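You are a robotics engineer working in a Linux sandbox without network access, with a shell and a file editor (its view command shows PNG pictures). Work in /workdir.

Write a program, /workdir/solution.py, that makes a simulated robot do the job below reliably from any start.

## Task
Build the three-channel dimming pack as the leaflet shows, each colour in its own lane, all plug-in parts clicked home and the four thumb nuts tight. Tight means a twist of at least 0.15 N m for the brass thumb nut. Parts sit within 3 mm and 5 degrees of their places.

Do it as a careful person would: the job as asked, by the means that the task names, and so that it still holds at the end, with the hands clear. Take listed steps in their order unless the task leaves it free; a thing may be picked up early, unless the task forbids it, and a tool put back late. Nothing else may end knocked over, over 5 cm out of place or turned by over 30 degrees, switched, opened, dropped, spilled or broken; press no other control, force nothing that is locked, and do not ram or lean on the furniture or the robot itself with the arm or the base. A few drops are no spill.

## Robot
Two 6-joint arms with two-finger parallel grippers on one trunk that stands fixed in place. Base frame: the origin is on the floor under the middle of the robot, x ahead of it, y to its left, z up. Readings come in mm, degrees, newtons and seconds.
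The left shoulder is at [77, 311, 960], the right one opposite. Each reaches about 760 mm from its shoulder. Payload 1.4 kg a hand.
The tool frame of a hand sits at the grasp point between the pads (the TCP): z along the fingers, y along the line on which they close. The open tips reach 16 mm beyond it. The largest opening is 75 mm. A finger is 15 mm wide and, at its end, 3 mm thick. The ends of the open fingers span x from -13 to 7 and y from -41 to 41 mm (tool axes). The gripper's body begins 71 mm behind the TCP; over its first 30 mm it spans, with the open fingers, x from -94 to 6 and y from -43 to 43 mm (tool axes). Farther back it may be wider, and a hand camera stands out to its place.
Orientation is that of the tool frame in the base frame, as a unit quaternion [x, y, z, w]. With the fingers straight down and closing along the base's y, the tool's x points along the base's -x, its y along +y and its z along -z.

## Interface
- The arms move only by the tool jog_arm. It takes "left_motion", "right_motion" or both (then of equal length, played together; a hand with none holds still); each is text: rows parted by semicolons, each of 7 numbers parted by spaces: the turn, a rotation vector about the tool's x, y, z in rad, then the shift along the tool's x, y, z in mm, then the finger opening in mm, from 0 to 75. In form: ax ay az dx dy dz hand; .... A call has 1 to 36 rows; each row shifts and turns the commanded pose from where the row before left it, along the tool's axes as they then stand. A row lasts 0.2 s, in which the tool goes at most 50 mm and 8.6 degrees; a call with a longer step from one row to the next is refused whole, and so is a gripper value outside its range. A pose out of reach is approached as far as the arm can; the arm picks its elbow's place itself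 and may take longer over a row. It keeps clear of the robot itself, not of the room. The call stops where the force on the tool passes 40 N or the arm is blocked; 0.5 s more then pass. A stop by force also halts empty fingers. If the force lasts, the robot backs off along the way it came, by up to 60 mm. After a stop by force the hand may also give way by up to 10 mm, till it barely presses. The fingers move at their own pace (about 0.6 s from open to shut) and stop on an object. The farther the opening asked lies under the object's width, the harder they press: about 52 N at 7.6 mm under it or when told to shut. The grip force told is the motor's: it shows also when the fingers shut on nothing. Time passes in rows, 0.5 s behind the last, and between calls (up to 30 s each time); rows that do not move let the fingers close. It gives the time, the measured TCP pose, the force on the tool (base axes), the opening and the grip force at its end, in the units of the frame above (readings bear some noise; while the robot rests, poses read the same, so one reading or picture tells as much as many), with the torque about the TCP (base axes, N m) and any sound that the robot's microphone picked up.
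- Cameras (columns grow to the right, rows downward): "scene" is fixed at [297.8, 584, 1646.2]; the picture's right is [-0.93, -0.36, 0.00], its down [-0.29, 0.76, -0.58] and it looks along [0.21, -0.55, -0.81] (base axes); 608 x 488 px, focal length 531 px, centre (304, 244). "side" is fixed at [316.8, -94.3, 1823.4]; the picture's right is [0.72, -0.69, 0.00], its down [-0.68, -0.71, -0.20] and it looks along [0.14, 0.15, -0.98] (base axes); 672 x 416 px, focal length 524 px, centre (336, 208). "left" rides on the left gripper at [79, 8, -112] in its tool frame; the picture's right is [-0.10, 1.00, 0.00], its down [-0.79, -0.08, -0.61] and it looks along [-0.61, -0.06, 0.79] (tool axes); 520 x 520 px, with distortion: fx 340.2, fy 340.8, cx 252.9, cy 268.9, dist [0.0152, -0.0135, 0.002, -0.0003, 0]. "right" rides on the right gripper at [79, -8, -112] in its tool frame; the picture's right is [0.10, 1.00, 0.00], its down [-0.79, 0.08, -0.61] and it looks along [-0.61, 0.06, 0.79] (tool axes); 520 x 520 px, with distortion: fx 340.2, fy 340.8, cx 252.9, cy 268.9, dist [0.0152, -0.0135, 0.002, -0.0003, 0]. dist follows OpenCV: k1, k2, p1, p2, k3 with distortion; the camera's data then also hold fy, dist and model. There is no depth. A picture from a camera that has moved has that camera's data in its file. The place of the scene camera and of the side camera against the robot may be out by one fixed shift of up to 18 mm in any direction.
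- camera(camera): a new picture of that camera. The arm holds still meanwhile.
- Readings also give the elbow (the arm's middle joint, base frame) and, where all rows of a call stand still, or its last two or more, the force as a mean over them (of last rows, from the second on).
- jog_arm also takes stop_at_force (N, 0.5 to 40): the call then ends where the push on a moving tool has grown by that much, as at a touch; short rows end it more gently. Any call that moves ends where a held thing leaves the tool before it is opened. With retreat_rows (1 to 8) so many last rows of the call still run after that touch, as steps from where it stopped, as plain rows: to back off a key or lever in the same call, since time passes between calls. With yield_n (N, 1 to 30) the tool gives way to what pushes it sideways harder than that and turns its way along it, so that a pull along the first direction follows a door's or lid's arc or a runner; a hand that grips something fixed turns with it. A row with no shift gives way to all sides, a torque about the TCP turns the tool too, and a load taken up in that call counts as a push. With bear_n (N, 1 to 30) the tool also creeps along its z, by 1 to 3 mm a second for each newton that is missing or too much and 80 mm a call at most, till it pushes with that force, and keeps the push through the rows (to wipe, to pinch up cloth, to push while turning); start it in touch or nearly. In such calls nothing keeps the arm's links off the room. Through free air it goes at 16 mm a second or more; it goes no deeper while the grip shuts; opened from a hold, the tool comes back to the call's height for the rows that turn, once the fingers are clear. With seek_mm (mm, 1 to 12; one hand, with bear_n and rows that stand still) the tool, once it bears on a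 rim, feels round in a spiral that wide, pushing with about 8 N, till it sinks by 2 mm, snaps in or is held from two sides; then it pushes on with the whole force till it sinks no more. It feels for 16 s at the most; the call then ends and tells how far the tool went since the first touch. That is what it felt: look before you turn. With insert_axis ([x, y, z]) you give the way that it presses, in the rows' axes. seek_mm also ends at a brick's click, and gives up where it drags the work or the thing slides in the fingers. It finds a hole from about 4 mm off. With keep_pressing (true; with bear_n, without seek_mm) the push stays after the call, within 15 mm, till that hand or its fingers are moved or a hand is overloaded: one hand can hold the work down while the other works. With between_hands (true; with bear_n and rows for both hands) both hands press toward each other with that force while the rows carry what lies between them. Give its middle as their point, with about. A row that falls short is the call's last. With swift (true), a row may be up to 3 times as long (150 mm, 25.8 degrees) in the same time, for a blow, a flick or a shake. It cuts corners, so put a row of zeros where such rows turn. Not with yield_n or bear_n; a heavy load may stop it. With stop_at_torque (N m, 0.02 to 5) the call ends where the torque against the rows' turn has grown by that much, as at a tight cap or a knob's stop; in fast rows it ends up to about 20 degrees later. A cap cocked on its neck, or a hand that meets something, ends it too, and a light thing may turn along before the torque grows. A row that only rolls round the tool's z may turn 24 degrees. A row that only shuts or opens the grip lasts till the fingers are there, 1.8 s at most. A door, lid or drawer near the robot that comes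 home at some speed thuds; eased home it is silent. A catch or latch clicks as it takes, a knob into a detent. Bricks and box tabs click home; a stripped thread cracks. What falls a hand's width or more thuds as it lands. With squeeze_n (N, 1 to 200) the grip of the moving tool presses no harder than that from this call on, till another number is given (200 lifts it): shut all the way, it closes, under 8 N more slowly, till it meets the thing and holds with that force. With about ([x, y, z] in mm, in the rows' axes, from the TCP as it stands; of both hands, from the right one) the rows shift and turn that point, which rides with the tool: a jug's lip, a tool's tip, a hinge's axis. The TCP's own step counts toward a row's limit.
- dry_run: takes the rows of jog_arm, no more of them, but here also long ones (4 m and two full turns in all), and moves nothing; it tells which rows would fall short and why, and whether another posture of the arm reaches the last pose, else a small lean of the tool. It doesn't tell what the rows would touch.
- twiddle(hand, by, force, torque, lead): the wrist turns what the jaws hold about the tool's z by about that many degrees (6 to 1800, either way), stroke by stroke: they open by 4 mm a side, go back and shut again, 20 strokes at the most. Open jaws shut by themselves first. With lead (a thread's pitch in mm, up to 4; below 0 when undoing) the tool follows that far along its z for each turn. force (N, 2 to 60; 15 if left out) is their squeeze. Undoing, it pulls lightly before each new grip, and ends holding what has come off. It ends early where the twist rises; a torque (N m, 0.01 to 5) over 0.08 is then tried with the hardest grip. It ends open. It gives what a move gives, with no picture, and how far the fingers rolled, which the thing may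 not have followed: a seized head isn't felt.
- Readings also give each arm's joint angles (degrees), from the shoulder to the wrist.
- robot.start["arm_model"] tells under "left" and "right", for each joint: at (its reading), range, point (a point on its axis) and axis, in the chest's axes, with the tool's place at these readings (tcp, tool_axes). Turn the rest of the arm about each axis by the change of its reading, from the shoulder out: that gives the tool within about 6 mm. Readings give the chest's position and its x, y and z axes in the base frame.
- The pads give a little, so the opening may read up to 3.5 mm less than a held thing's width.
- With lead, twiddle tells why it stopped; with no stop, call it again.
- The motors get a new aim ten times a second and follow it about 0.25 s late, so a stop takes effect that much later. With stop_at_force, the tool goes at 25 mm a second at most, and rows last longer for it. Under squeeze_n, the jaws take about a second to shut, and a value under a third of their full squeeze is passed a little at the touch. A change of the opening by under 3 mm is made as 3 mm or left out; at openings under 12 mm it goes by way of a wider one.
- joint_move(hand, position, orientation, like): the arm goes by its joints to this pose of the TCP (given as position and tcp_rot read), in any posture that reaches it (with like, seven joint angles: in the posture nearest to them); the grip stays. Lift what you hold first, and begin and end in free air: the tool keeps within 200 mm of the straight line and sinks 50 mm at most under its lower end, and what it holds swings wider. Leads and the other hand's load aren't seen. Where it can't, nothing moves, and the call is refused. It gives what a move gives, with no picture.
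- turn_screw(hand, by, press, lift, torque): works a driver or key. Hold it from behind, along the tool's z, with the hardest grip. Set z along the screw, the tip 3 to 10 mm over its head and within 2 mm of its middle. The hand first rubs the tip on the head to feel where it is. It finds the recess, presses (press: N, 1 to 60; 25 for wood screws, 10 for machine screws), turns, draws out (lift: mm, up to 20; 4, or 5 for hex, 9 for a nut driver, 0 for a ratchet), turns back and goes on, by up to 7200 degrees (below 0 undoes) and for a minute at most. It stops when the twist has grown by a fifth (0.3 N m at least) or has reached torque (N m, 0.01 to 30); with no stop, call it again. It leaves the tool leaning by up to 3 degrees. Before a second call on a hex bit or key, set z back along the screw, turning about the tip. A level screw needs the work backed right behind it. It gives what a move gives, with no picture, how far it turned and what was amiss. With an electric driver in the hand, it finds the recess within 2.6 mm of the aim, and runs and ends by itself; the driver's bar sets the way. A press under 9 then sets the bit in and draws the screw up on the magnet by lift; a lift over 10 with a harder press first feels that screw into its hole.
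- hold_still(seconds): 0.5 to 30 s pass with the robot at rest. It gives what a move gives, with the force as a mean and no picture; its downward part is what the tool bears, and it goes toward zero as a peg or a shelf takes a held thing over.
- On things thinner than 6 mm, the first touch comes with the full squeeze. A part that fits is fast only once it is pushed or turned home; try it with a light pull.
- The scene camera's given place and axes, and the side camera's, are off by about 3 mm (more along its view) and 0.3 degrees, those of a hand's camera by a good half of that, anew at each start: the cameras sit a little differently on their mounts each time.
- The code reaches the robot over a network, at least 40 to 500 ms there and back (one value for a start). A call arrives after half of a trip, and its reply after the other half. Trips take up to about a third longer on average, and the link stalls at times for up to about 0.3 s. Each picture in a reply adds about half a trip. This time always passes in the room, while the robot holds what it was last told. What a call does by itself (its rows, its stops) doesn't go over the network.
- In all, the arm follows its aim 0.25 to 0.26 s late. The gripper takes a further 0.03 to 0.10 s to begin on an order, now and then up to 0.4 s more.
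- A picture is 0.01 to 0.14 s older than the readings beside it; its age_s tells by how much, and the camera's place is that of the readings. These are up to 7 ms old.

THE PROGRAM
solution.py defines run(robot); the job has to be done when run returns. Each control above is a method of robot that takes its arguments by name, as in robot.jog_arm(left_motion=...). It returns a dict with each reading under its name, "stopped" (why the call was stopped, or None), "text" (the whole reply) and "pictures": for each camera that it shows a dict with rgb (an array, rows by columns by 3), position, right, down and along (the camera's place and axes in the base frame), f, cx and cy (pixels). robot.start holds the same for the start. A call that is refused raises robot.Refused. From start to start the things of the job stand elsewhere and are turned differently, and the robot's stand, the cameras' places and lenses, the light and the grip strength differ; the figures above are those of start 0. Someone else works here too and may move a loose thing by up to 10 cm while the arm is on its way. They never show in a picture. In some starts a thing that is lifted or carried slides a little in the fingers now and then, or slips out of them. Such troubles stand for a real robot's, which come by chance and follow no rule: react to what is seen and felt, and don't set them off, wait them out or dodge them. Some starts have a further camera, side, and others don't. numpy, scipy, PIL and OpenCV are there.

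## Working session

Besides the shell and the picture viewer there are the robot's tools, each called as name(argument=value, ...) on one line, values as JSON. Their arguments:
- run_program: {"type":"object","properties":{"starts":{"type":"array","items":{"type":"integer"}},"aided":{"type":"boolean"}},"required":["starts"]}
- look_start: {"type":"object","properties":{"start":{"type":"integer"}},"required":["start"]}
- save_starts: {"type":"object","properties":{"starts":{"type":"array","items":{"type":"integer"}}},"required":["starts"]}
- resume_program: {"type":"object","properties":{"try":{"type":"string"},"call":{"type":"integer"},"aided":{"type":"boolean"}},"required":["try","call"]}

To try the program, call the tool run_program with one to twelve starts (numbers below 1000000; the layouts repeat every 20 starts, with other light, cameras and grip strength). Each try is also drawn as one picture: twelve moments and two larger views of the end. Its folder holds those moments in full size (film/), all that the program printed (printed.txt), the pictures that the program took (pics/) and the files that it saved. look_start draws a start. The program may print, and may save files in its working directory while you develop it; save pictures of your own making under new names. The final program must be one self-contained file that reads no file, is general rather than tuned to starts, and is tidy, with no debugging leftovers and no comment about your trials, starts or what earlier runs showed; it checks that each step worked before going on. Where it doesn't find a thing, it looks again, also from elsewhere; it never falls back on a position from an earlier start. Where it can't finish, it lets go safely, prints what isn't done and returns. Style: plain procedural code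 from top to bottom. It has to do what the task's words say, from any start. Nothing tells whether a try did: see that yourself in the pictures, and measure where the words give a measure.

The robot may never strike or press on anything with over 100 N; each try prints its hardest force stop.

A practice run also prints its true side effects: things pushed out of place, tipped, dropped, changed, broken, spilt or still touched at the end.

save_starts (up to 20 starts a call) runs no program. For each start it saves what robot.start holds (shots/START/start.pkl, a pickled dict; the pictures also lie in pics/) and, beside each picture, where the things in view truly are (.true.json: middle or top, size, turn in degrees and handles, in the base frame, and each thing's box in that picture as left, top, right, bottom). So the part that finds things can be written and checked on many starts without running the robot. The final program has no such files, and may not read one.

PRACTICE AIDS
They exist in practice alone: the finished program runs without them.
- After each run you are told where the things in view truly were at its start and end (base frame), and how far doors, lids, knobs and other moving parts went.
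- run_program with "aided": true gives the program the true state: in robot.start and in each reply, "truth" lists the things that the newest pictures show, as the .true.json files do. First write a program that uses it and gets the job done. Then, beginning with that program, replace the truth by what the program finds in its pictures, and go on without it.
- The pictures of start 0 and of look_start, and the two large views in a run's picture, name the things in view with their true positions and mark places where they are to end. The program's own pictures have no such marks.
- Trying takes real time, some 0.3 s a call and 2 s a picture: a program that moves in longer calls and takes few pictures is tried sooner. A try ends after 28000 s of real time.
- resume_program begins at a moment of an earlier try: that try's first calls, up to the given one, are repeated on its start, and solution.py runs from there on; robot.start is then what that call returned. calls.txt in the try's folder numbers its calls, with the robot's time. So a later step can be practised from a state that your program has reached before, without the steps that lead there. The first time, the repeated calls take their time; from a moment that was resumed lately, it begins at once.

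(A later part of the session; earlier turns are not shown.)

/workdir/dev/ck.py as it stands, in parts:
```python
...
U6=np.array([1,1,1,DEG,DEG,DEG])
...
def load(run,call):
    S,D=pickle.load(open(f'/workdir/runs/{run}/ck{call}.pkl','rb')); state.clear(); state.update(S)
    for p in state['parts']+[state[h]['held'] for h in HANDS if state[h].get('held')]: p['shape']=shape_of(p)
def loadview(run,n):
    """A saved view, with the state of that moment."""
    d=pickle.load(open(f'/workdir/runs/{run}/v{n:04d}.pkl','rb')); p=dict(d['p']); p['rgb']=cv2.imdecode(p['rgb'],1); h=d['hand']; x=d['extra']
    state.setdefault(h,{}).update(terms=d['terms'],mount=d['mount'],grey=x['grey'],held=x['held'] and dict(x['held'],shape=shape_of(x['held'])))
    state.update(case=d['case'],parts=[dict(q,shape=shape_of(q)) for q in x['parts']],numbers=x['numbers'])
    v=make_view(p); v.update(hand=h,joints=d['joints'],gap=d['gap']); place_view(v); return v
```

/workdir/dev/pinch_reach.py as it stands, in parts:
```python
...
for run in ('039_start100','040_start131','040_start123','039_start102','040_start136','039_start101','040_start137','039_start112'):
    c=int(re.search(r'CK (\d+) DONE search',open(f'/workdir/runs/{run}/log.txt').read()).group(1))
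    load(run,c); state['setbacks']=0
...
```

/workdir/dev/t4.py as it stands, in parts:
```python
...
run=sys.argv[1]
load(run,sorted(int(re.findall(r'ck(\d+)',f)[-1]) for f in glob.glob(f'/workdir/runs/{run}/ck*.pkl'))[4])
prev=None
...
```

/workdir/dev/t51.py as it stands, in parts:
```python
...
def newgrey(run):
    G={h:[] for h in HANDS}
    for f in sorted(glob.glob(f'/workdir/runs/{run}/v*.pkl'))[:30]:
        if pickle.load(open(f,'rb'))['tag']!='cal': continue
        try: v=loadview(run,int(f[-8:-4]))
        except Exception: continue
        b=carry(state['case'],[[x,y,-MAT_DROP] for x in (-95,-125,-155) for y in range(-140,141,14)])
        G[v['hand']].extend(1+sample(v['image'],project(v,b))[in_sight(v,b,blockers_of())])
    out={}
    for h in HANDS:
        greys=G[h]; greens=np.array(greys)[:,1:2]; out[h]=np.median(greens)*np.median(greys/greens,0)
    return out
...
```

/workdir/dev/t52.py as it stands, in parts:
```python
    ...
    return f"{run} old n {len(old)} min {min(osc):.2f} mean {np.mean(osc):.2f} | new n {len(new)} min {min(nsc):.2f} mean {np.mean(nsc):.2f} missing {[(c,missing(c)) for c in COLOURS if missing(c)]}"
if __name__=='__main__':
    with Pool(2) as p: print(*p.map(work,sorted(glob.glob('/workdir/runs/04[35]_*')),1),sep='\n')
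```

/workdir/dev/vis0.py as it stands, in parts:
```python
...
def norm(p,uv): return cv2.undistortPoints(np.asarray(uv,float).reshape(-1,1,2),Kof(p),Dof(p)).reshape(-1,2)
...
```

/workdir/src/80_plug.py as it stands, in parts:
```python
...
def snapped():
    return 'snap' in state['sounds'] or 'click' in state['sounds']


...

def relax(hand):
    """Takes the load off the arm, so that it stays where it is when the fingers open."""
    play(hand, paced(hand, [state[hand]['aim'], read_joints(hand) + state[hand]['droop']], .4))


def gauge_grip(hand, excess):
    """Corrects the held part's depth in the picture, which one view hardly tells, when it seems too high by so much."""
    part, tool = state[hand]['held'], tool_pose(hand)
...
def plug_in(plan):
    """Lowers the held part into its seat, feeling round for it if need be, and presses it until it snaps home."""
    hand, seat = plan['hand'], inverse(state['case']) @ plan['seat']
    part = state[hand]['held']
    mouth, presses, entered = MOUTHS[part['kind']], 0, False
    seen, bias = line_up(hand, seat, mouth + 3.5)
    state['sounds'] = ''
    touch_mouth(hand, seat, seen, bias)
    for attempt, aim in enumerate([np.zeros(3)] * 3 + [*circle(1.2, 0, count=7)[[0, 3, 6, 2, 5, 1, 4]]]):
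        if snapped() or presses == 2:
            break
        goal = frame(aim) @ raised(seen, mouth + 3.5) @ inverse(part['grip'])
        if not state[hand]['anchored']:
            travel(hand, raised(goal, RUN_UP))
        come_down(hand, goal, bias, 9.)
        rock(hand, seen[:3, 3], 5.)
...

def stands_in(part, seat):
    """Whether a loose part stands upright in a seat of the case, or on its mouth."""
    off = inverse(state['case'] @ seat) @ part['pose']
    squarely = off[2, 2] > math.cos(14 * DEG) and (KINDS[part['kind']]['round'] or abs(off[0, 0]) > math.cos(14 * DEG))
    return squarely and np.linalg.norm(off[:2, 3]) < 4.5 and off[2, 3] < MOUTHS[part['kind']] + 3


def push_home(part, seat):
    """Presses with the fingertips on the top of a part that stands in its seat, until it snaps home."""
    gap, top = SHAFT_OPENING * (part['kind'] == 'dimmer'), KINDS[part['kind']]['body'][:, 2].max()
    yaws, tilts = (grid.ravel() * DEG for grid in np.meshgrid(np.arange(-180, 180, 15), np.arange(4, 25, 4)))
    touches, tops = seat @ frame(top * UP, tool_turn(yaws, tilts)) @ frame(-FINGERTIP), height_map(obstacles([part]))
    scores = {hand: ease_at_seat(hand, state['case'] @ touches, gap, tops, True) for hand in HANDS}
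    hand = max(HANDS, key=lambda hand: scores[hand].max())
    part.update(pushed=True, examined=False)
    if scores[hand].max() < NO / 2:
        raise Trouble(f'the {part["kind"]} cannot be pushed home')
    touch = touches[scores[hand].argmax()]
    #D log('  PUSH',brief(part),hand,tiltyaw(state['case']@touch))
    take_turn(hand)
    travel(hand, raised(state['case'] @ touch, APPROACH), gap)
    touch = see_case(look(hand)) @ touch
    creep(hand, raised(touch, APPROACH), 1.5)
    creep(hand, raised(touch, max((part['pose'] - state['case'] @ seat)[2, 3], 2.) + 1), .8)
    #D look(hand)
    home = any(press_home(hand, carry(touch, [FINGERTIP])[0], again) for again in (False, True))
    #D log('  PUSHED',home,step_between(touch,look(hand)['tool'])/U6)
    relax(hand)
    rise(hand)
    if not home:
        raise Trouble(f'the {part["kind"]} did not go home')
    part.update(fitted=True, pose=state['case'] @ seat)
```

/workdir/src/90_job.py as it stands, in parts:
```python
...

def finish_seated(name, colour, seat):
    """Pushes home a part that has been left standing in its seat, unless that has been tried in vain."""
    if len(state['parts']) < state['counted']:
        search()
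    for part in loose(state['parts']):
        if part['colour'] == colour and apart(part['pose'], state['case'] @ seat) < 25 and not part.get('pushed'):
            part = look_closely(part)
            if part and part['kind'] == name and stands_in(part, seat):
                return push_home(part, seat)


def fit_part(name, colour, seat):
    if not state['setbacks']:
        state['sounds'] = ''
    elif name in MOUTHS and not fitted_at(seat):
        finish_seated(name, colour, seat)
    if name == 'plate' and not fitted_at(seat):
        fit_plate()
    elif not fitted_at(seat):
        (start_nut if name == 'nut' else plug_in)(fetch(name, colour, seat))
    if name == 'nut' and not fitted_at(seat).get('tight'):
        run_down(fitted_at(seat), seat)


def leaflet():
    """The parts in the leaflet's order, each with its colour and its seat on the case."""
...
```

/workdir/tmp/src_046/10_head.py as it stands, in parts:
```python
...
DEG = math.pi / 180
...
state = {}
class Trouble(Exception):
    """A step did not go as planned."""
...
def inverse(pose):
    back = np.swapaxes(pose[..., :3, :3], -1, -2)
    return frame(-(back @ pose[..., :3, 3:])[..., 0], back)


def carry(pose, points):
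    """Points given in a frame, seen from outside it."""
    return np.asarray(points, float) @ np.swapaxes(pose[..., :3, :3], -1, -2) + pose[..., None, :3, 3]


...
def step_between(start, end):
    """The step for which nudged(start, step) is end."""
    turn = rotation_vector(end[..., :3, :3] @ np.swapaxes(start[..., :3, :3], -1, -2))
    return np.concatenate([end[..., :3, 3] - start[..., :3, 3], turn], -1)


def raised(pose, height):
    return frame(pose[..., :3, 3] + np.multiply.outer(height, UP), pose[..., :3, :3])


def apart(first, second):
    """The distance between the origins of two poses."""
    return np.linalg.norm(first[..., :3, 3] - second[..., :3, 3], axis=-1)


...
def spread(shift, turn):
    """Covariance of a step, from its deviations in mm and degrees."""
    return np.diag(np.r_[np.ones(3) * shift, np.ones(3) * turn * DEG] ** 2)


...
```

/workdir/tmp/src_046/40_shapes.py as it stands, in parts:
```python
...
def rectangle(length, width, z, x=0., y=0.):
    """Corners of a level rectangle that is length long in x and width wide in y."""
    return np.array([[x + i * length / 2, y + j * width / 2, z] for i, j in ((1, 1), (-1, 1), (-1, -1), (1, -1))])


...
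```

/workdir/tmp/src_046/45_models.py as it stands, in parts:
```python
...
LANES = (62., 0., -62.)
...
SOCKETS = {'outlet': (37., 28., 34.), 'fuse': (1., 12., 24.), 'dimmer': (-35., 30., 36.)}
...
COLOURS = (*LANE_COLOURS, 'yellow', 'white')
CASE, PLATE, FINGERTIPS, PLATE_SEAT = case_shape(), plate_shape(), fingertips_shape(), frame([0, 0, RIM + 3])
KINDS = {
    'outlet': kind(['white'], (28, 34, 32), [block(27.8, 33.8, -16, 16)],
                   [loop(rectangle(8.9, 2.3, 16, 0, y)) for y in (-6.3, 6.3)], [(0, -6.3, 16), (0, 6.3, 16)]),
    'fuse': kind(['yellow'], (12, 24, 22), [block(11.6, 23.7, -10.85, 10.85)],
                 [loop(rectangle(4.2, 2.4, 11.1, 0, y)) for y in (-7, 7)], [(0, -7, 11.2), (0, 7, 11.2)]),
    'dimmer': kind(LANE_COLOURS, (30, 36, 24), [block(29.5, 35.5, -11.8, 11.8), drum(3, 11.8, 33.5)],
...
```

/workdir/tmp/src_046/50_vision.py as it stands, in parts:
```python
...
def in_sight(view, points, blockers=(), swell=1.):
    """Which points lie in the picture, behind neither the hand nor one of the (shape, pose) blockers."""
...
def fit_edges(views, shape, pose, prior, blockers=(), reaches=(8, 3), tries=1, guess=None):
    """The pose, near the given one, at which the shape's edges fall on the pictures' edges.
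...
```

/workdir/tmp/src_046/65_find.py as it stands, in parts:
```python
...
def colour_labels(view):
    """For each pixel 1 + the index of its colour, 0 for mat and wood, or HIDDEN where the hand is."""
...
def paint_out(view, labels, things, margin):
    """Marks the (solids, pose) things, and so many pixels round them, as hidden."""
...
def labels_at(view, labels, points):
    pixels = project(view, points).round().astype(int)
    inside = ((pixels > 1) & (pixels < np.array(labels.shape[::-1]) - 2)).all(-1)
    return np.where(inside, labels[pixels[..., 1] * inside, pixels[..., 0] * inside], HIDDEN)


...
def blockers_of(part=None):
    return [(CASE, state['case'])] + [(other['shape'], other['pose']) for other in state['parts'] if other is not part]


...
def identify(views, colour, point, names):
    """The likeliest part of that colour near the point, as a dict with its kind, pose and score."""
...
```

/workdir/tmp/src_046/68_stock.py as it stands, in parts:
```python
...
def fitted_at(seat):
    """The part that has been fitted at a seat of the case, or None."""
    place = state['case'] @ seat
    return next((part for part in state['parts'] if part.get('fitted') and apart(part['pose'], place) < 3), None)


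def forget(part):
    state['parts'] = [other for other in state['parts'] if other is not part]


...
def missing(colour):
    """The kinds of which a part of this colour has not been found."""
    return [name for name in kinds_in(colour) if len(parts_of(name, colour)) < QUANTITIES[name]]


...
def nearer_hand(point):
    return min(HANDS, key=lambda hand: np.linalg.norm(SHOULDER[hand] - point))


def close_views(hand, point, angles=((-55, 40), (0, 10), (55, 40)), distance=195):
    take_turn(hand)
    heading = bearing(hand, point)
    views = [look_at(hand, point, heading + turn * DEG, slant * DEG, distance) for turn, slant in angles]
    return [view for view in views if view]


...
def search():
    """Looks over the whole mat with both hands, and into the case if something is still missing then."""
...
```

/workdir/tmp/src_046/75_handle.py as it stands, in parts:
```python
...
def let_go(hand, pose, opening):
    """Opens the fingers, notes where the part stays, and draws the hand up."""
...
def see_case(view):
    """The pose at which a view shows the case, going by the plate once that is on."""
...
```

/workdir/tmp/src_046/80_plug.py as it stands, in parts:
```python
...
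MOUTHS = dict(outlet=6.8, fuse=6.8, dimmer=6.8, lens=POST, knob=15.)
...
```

View /workdir/tmp/a.png

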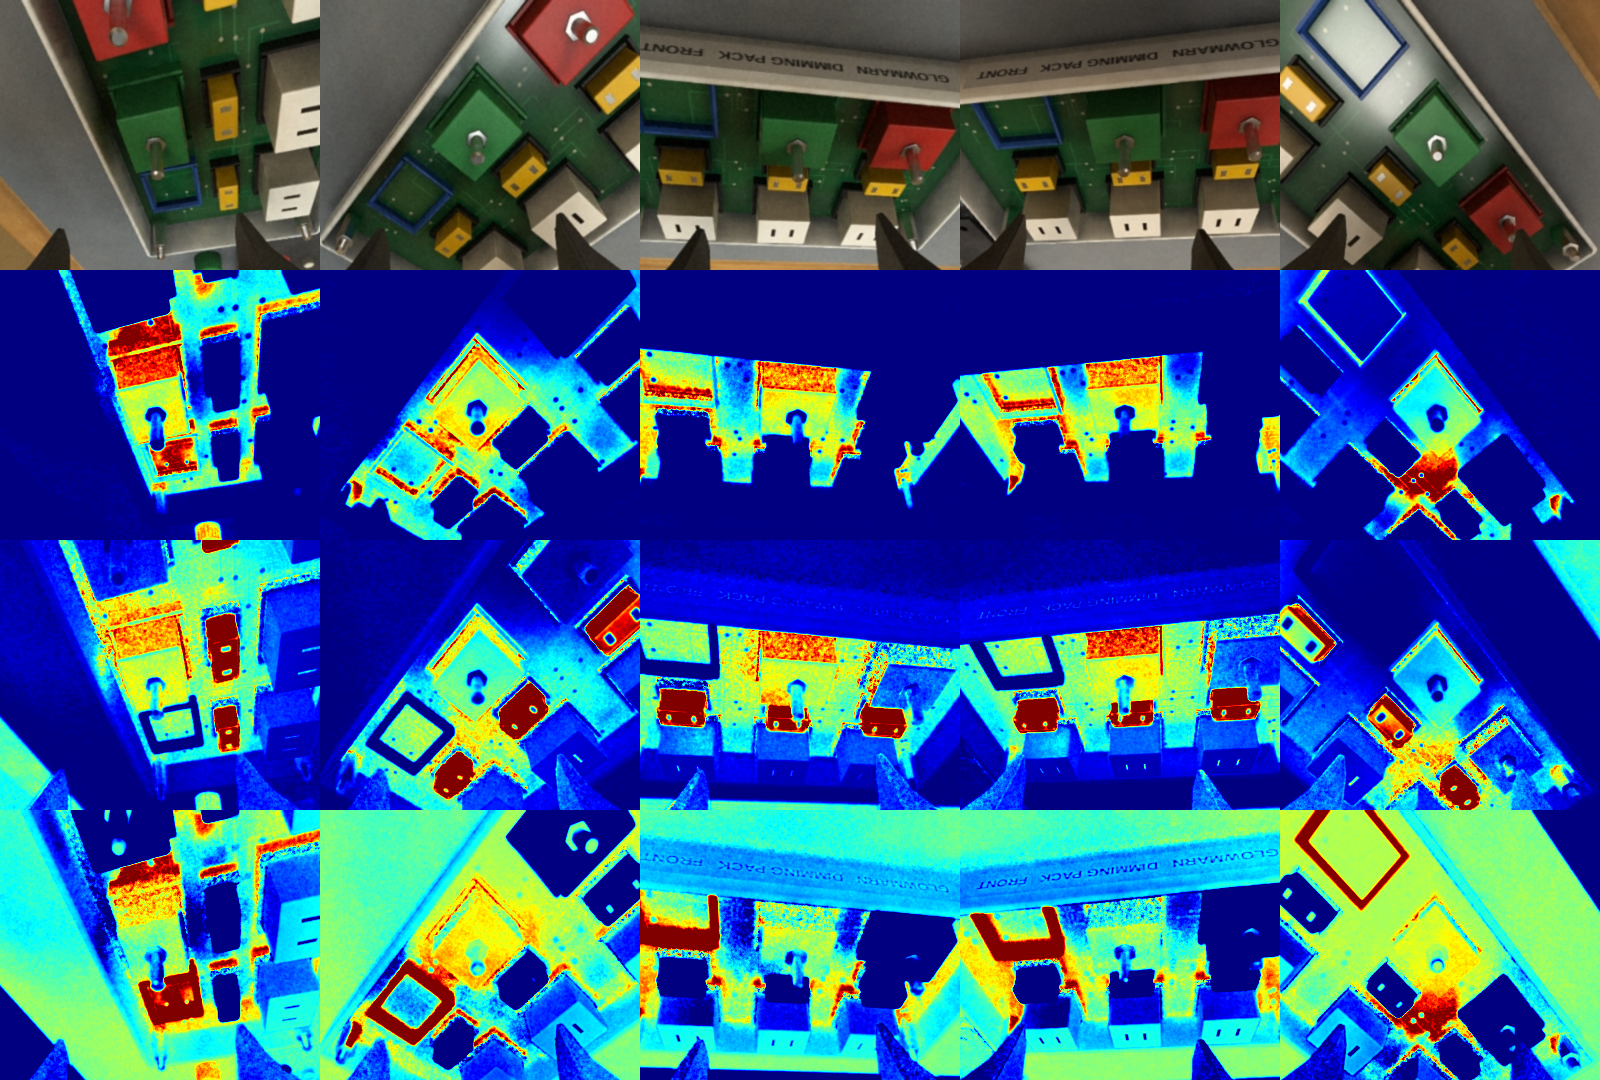

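```bash
cd /workdir/dev && nproc && cat > seat_eval.py <<'E'
from ck import *
import collections, multiprocessing as mp
def job(run):
    cks=sorted(int(re.search(r'ck(\d+)',f)[1]) for f in glob.glob(f'/workdir/runs/{run}/ck*.pkl')); load(run,cks[-1]); out=[]
    ns=sorted(int(f[-8:-4]) for f in glob.glob(f'/workdir/runs/{run}/v*.pkl'))
    log=open(f'/workdir/runs/{run}/log.txt').read(); bad=re.search(r'v(\d+)\] TROUBLE',log)
    rng=np.random.default_rng(1); per=collections.Counter()
    for n in rng.permutation([n for n in ns if n>60 and (not bad or n<int(bad[1]))]):
        v=loadview(run,n); h=v['hand']
        if not h: continue
        todo=[]
        for name,colour,seat in leaflet():
            if name not in MOUTHS or (name in SOCKETS)==bool(fitted_at(PLATE_SEAT)): continue
            P=state['case']@seat; d=P[:3,3]-v['camera'][:3,3]; r=np.linalg.norm(d); occ=fitted_at(seat)
            held=state[h].get('held'); bl=[(held['shape'],v['tool']@held['grip'])] if held else []
            if held and apart(v['tool']@held['grip'],P)<50: continue
            if 130<r<300 and -d[2]/r>.68 and in_sight(v,carry(P,1.2*KINDS[name]['body']),bl).all() and per[name,colour,bool(occ)]<4: todo.append((name,colour,seat,occ,bl))
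        if not todo: continue
        try: C=see_case(v)
        except Trouble: continue
        for name,colour,seat,occ,bl in todo:
            per[name,colour,bool(occ)]+=1; m=MOUTHS[name]; others=blockers_of(occ)+bl
            fit=fit_edges([v],KINDS[name]['shape'],raised(C@seat,m/3),spread((.5,.5,m/3),1),others,(8,3),24)
            pts=carry(fit['pose'],.6*KINDS[name]['body']); lab=labels_at(v,colour_labels(v),pts)
            out.append((name,colour,bool(occ),fit['match'],(lab==1+COLOURS.index(colour)).mean(),fit['count'],(fit['pose']-C@seat)[2,3]))
    return out
if __name__=='__main__':
    runs=[r.split('/')[-1] for r in sorted(glob.glob('/workdir/runs/045_start*'))]
    R=[x for o in mp.Pool(4).map(job,runs) for x in o]; pickle.dump(R,open('/workdir/tmp/seat.pkl','wb'))
    for k in sorted({r[:3] for r in R}):
        a=np.array([r[3:] for r in R if r[:3]==k]); print(k,len(a),'match',np.percentile(a[:,0],(0,10,50,90,100)),'col',np.percentile(a[:,1],(0,10,50,90,100)),'dz',np.percentile(a[:,3],(10,50,90)))
E
time python3 seat_eval.py
```

```text
2
('dimmer', 'blue', False) 27 match [0.04 0.09 0.16 0.35 0.38] col [0.   0.   0.25 0.38 0.38] dz [-1.19  0.7   5.15]
('dimmer', 'blue', True) 5 match [0.72 0.73 0.75 0.8  0.82] col [0.88 0.88 0.88 0.88 0.88] dz [-1.54 -1.37 -0.91]
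('dimmer', 'green', False) 31 match [0.07 0.09 0.14 0.36 0.6 ] col [0.75 0.88 1.   1.   1.  ] dz [-3.5   0.44  2.6 ]
('dimmer', 'green', True) 15 match [0.68 0.7  0.74 0.84 0.87] col [0.88 0.88 0.88 1.   1.  ] dz [-2.96 -0.53  0.03]
('dimmer', 'red', False) 22 match [0.06 0.09 0.16 0.4  0.45] col [0.   0.   0.12 0.38 0.38] dz [-3.24  1.81  4.29]
('dimmer', 'red', True) 18 match [0.65 0.69 0.75 0.81 0.85] col [0.88 0.88 0.88 1.   1.  ] dz [-0.82 -0.53  0.14]
('fuse', 'yellow', False) 46 match [0.15 0.17 0.21 0.37 0.74] col [0. 0. 0. 0. 0.] dz [-0.28  3.04  5.91]
('fuse', 'yellow', True) 38 match [0.76 0.78 0.84 0.93 0.97] col [0.5  0.75 1.   1.   1.  ] dz [-0.67  0.17  1.16]
('knob', 'blue', False) 32 match [0.01 0.03 0.08 0.55 0.92] col [0.   0.   0.15 0.25 0.3 ] dz [-3.72  8.71 16.12]
('knob', 'blue', True) 12 match [0.64 0.66 0.75 0.79 0.88] col [1. 1. 1. 1. 1.] dz [-0.31  2.22  3.1 ]
('knob', 'green', False) 32 match [0.03 0.03 0.07 0.14 0.24] col [0.   0.   0.12 0.23 0.29] dz [-0.01  5.93 10.37]
('knob', 'green', True) 25 match [0.6  0.69 0.8  0.87 0.93] col [1. 1. 1. 1. 1.] dz [-1.05  2.44  3.14]
('knob', 'red', False) 32 match [0.01 0.03 0.04 0.15 0.32] col [0.   0.01 0.25 0.32 0.38] dz [ 0.    9.   11.26]
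('knob', 'red', True) 21 match [0.71 0.74 0.82 0.87 0.92] col [1. 1. 1. 1. 1.] dz [1.36 2.97 3.66]
('lens', 'blue', False) 32 match [0.03 0.07 0.1  0.16 0.18] col [0. 0. 0. 0. 0.] dz [0.28 1.32 5.39]
('lens', 'blue', True) 28 match [0.67 0.71 0.82 0.98 1.  ] col [0.85 0.87 0.95 1.   1.  ] dz [1.7  3.23 4.56]
('lens', 'green', False) 32 match [0.01 0.03 0.09 0.12 0.14] col [0. 0. 0. 0. 0.] dz [1.45 4.71 6.32]
('lens', 'green', True) 28 match [0.55 0.69 0.81 0.93 0.96] col [0.84 0.88 0.93 1.   1.  ] dz [0.55 3.43 4.43]
('lens', 'red', False) 27 match [0.01 0.06 0.07 0.11 0.19] col [0. 0. 0. 0. 0.] dz [3.49 5.05 5.73]
('lens', 'red', True) 28 match [0.8  0.82 0.87 0.93 0.95] col [0.95 0.96 1.   1.   1.  ] dz [1.78 2.84 3.34]
('outlet', 'white', False) 24 match [0.04 0.16 0.22 0.47 0.48] col [0.   0.   0.   0.   0.12] dz [-1.8   5.83  7.11]
('outlet', 'white', True) 32 match [0.79 0.85 0.93 0.99 1.  ] col [0.75 0.88 1.   1.   1.  ] dz [0.07 0.44 1.03]
real	0m30.450s
user	0m55.580s
sys	0m3.455s
```

```bash
cd /workdir && python3 - <<'E'
import sys; sys.path.insert(0,'/workdir/dev'); from sub import sub
s=open('src/80_plug.py').read()
a=s.index('def stands_in')
s=s[:a]+'''def standing_in(name, colour, seat):
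    """The part that most of some close views show standing in a seat, home or not; None if they don't."""
    point, shape, rise = (state['case'] @ seat)[:3, 3], KINDS[name]['shape'], MOUTHS[name] / 3
    views, heights = close_views(nearer_hand(point), point, ((-45, 25), (0, 10), (45, 25)), 230), []
    for view in views:
        seen = see_case(view) @ seat
        fit = fit_edges([view], shape, raised(seen, rise), spread((.6, .6, rise), 1.5), blockers_of(), (8, 3), 24)
        labels = labels_at(view, colour_labels(view), carry(fit['pose'], .6 * KINDS[name]['body']))
        #D log('  SEAT',name,'match %.2f col %.2f'%(fit['match'],np.mean(labels == 1 + COLOURS.index(colour))),step_between(seen,fit['pose'])/U6)
        if fit['match'] > .55 and np.mean(labels == 1 + COLOURS.index(colour)) > .45:
            heights.append((fit['pose'] - seen)[2, 3])
    if len(heights) > len(views) / 2:
        pose = raised(state['case'] @ seat, np.median(heights))
        return dict(kind=name, colour=colour, shape=shape, pose=pose, resting=False, examined=True, score=1.)


'''+s[s.index('def push_home'):]
open('src/80_plug.py','w').write(s)
sub('80',"    part.update(pushed=True, examined=False)\n","")
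sub('80',"    state['sounds'] = ''\n","")
sub('80','''        relax(hand)
        part.update(fitted=snapped(), examined=False, pushed=False)
        let_go(hand, state['case'] @ seat, 7)
    if not part.get('fitted'):
        raise Trouble(f'the {part["kind"]} did not go home')
''','''        relax(hand)
        part['fitted'] = snapped()
        let_go(hand, state['case'] @ seat, 7)
    if not part.get('fitted'):
        forget(part)
        raise Trouble(f'the {part["kind"]} did not go home')
''')
sub('80',"point, shape, rise = (state['case'] @ seat)[:3, 3], KINDS[name]['shape'], MOUTHS[name] / 3","point, shape, proud = (state['case'] @ seat)[:3, 3], KINDS[name]['shape'], MOUTHS[name] / 3")
sub('80',"raised(seen, rise), spread((.6, .6, rise), 1.5)","raised(seen, proud), spread((.6, .6, proud), 1.5)")
s=open('src/90_job.py').read()
a=s.index('def finish_seated'); b=s.index("    if name == 'plate' and not fitted_at(seat):")
s=s[:a]+'''def fit_part(name, colour, seat):
    """Fits a part. One that has gone missing in a setback may stand in its seat, and then needs only a push."""
    if not state['setbacks']:
        state['sounds'] = ''
    elif name in MOUTHS and name in missing(colour) and not fitted_at(seat):
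        part = standing_in(name, colour, seat)
        if part:
            state['parts'].append(part)
            push_home(part, seat)
'''+s[b:]
open('src/90_job.py','w').write(s)
E
cd dev && cat > incase_eval.py <<'E'
from ck import *
import multiprocessing as mp
_om=outline_map; _rp=rising_past
def om(view,colour,others):
    L=colour_labels(view); 
    if colour!='green':
        L=L.copy(); board=paint_out(view,np.zeros_like(L),[([rectangle(130,230,0)],state['case'])],0)>0
        L[board&(L==2)]=0
    return _om(dict(view,labels=L),colour,others)
def rp(d): return lambda blockers,point:[([p for p in shape['solids'] if carry(pose,p)[:,2].max()>point[2]-d],pose) for shape,pose in blockers]
def job(a):
    global outline_map,rising_past
    run,n,name,colour,p=a
    cks=sorted(int(re.search(r'ck(\d+)',f)[1]) for f in glob.glob(f'/workdir/runs/{run}/ck*.pkl')); load(run,cks[-1]); out=f'{run} {n} {colour} {name}'
    views=[loadview(run,k) for k in range(n-2,n+1)]; P=carry(state['case'],[p])[0]
    for outline_map,rising_past in ((_om,_rp),(om,_rp),(om,rp(12))):
        q=identify(views,colour,P,missing(colour) or [name])
        out+=' | '+('None' if not q else '%s %s t%.0f s%.2f l%.2f'%(q['kind'][:3],carry(inverse(state['case']),[q['pose'][:3,3]])[0].round(0),math.acos(np.clip(q['pose'][2,2],-1,1))/DEG,q['score'],q['lead']))
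    return out
jobs=[]
for f in sorted(glob.glob('/workdir/runs/049_start*/log.txt'))+['/workdir/runs/043_start140/log.txt']:
    seen=set()
    for l in open(f):
        m=re.search(r'v(\d+)\]   examined (\w+) (\w+) \[([^\]]*)\].* (\d) views',l)
        if m and m[2]!='green' and m[3] in SOCKETS:
            p=np.array(m[4].split(),float)
            if abs(p[0]-SOCKETS[m[3]][0])<9 and min(abs(p[1]-y) for y in LANES)<9 and (m[2],m[3]) not in seen:
                seen.add((m[2],m[3])); jobs.append((f.split('/')[-2],int(m[1])-int(m[5])+3,m[3],m[2],p))
if __name__=='__main__':
    for o in mp.Pool(2).imap(job,jobs): print(o[4:])
E
time python3 incase_eval.py
```

```text
start221 171 white outlet | out [ 38. -61.  21.] t1 s0.64 l0.14 | out [ 38. -61.  21.] t1 s0.64 l0.14 | out [ 38. -61.  21.] t1 s0.64 l0.14
start221 212 yellow fuse | fus [ 0. 61. 14.] t1 s0.67 l0.12 | fus [ 0. 61. 14.] t1 s0.67 l0.12 | fus [ 0. 61. 14.] t1 s0.67 l0.12
start222 138 white outlet | out [38. 63. 22.] t2 s0.67 l0.15 | out [38. 63. 22.] t2 s0.67 l0.15 | out [38. 63. 22.] t2 s0.67 l0.15
start222 236 yellow fuse | fus [ 2.  3. 13.] t89 s-0.14 l0.03 | fus [ 2.  3. 13.] t89 s-0.14 l0.03 | fus [ 2.  3. 13.] t89 s-0.14 l0.03
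start223 104 white outlet | out [37.  0. 23.] t1 s0.50 l0.02 | out [37.  0. 23.] t1 s0.50 l0.02 | out [37.  0. 23.] t1 s0.50 l0.02
start223 215 yellow fuse | fus [  2. -62.   8.] t92 s-0.13 l0.09 | fus [  2. -62.   8.] t92 s-0.13 l0.09 | fus [  2. -62.   8.] t92 s-0.13 l0.09
start223 353 red dimmer | dim [-37.  62.  22.] t17 s-0.16 l0.00 | dim [-37.  62.  22.] t17 s-0.16 l0.00 | dim [-37.  62.  22.] t17 s-0.16 l0.00
start224 103 white outlet | out [ 36. -63.  23.] t1 s0.49 l0.02 | out [ 36. -63.  23.] t1 s0.49 l0.02 | out [ 36. -63.  23.] t1 s0.49 l0.02
start224 165 yellow fuse | fus [-0. 62. 15.] t0 s0.55 l0.13 | fus [-0. 62. 15.] t0 s0.55 l0.13 | fus [-0. 62. 15.] t0 s0.55 l0.13
start225 152 white outlet | out [36. 62. 21.] t2 s0.68 l0.15 | out [36. 62. 21.] t2 s0.68 l0.15 | out [36. 62. 21.] t2 s0.68 l0.15
start225 352 yellow fuse | fus [-7. -2. 44.] t67 s-0.10 l0.05 | fus [-7. -2. 44.] t67 s-0.10 l0.05 | fus [-7. -2. 44.] t67 s-0.10 l0.05
start226 146 white outlet | out [36.  0. 22.] t1 s0.68 l0.15 | out [36.  0. 22.] t1 s0.68 l0.15 | out [36.  0. 22.] t1 s0.68 l0.15
start226 260 yellow fuse | fus [  0. -63.  15.] t1 s0.53 l0.10 | fus [  0. -63.  15.] t1 s0.53 l0.10 | fus [  0. -63.  15.] t1 s0.53 l0.10
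start226 321 red dimmer | dim [-39.  68.  18.] t1 s-0.10 l0.01 | dim [-39.  68.  18.] t1 s-0.10 l0.01 | dim [-39.  68.  18.] t1 s-0.10 l0.01
start227 96 white outlet | out [ 36. -63.  21.] t1 s0.68 l0.10 | out [ 36. -63.  21.] t1 s0.68 l0.10 | out [ 36. -63.  21.] t1 s0.68 l0.10
start227 137 yellow fuse | fus [ 5. 65.  8.] t70 s-0.14 l0.10 | fus [ 5. 65.  8.] t70 s-0.14 l0.10 | fus [ 5. 65.  8.] t70 s-0.14 l0.10
start228 67 white outlet | out [36. 63. 22.] t1 s0.69 l0.13 | out [36. 63. 22.] t1 s0.69 l0.13 | out [36. 63. 22.] t1 s0.69 l0.13
start229 139 white outlet | out [38. -0. 20.] t1 s0.79 l0.14 | out [38. -0. 20.] t1 s0.79 l0.14 | out [38. -0. 20.] t1 s0.79 l0.14
start229 261 yellow fuse | fus [  1. -62.  15.] t1 s0.68 l0.10 | fus [  1. -62.  15.] t1 s0.68 l0.10 | fus [  1. -62.  15.] t1 s0.68 l0.10
start229 285 red dimmer | dim [-34.  62.  22.] t163 s-0.17 l0.02 | dim [-34.  62.  22.] t163 s-0.17 l0.02 | dim [-34.  62.  22.] t163 s-0.17 l0.02
start230 167 white outlet | out [ 39. -63.  21.] t0 s0.66 l0.11 | out [ 39. -63.  21.] t0 s0.66 l0.11 | out [ 39. -63.  21.] t0 s0.66 l0.11
start230 202 yellow fuse | fus [ 2. 63. 14.] t1 s0.34 l0.03 | fus [ 2. 63. 14.] t1 s0.34 l0.03 | fus [ 2. 63. 14.] t1 s0.34 l0.03
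start231 73 white outlet | out [37. 64. 22.] t0 s0.67 l0.12 | out [37. 64. 22.] t0 s0.67 l0.12 | out [37. 64. 22.] t0 s0.67 l0.12
start231 151 yellow fuse | fus [1. 3. 6.] t41 s-0.07 l0.02 | fus [1. 3. 6.] t41 s-0.07 l0.02 | fus [1. 3. 6.] t41 s-0.07 l0.02
start240 73 white outlet | out [35. 63. 21.] t0 s0.59 l0.14 | out [35. 63. 21.] t0 s0.59 l0.14 | out [35. 63. 21.] t0 s0.59 l0.14
start140 249 blue dimmer | dim [-39. -58.  20.] t22 s0.24 l0.08 | dim [-39. -58.  20.] t22 s0.24 l0.08 | dim [-39. -58.  20.] t22 s0.24 l0.08
real	0m10.921s
user	0m20.625s
sys	0m0.431s
```

```bash
cd /workdir && ls && ls dev src && wc -l src/* && cat dev/incase_eval.py
```

```text
dev
pics
runs
shots
solution.py
src
start0
tmp
dev:
__pycache__
build.py
cal0.py
chroma.py
ck.py
close.sh
draw.py
e37.py
ends.py
env.py
fing.py
geo1.py
geo2.py
hooks.py
incase_eval.py
kin.py
labs.py
lib0.py
lint.py
lst.py
mont.py
nutset.py
pinch_reach.py
plot.py
reg.py
seat_eval.py
sfm.py
sheet.py
show.py
st_pick.py
strip.py
sub.py
t1.py
t10.py
t11.py
t12.py
t13.py
t14.py
t15.py
t16.py
t17.py
t18.py
t19.py
t2.py
t20.py
t21.py
t22.py
t23.py
t24.py
t25.py
t26.py
t27.py
t28.py
t29.py
t3.py
t30.py
t31.py
t32.py
t33.py
t34.py
t35.py
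t36.py
t37.py
t38.py
t39.py
t4.py
t40.py
t41.py
t42.py
t43.py
t44.py
t45.py
t46.py
t47.py
t48.py
t49.py
t5.py
t50.py
t51.py
t52.py
t6.py
t7.py
t8.py
t9.py
tcase.py
tclose.py
tfind.py
tflow.py
tmat.py
tparts.py
tplan.py
tplate.py
tune.py
vis0.py
x1.py
x2.py
x3.py
x4.py
x5.py
x6.py
x7.py
x8.py

src:
10_head.py
20_arm.py
30_motion.py
40_shapes.py
45_models.py
50_vision.py
55_room.py
60_calib.py
65_find.py
68_stock.py
70_grasp.py
75_handle.py
80_plug.py
84_plate.py
86_nuts.py
88_case.py
90_job.py
   100 src/10_head.py
   113 src/20_arm.py
   103 src/30_motion.py
    63 src/40_shapes.py
    88 src/45_models.py
   137 src/50_vision.py
   161 src/55_room.py
   159 src/60_calib.py
   254 src/65_find.py
   158 src/68_stock.py
   230 src/70_grasp.py
   199 src/75_handle.py
   138 src/80_plug.py
    61 src/84_plate.py
   141 src/86_nuts.py
   129 src/88_case.py
   138 src/90_job.py
  2372 total
from ck import *
import multiprocessing as mp
_om=outline_map; _rp=rising_past
def om(view,colour,others):
    L=colour_labels(view); 
    if colour!='green':
        L=L.copy(); board=paint_out(view,np.zeros_like(L),[([rectangle(130,230,0)],state['case'])],0)>0
        L[board&(L==2)]=0
    return _om(dict(view,labels=L),colour,others)
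def rp(d): return lambda blockers,point:[([p for p in shape['solids'] if carry(pose,p)[:,2].max()>point[2]-d],pose) for shape,pose in blockers]
def job(a):
    global outline_map,rising_past
    run,n,name,colour,p=a
    cks=sorted(int(re.search(r'ck(\d+)',f)[1]) for f in glob.glob(f'/workdir/runs/{run}/ck*.pkl')); load(run,cks[-1]); out=f'{run} {n} {colour} {name}'
    views=[loadview(run,k) for k in range(n-2,n+1)]; P=carry(state['case'],[p])[0]
    for outline_map,rising_past in ((_om,_rp),(om,_rp),(om,rp(12))):
        q=identify(views,colour,P,missing(colour) or [name])
        out+=' | '+('None' if not q else '%s %s t%.0f s%.2f l%.2f'%(q['kind'][:3],carry(inverse(state['case']),[q['pose'][:3,3]])[0].round(0),math.acos(np.clip(q['pose'][2,2],-1,1))/DEG,q['score'],q['lead']))
    return out
jobs=[]
for f in sorted(glob.glob('/workdir/runs/049_start*/log.txt'))+['/workdir/runs/043_start140/log.txt']:
    seen=set()
    for l in open(f):
        m=re.search(r'v(\d+)\]   examined (\w+) (\w+) \[([^\]]*)\].* (\d) views',l)
        if m and m[2]!='green' and m[3] in SOCKETS:
            p=np.array(m[4].split(),float)
            if abs(p[0]-SOCKETS[m[3]][0])<9 and min(abs(p[1]-y) for y in LANES)<9 and (m[2],m[3]) not in seen:
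                seen.add((m[2],m[3])); jobs.append((f.split('/')[-2],int(m[1])-int(m[5])+3,m[3],m[2],p))
if __name__=='__main__':
    for o in mp.Pool(2).imap(job,jobs): print(o[4:])
```

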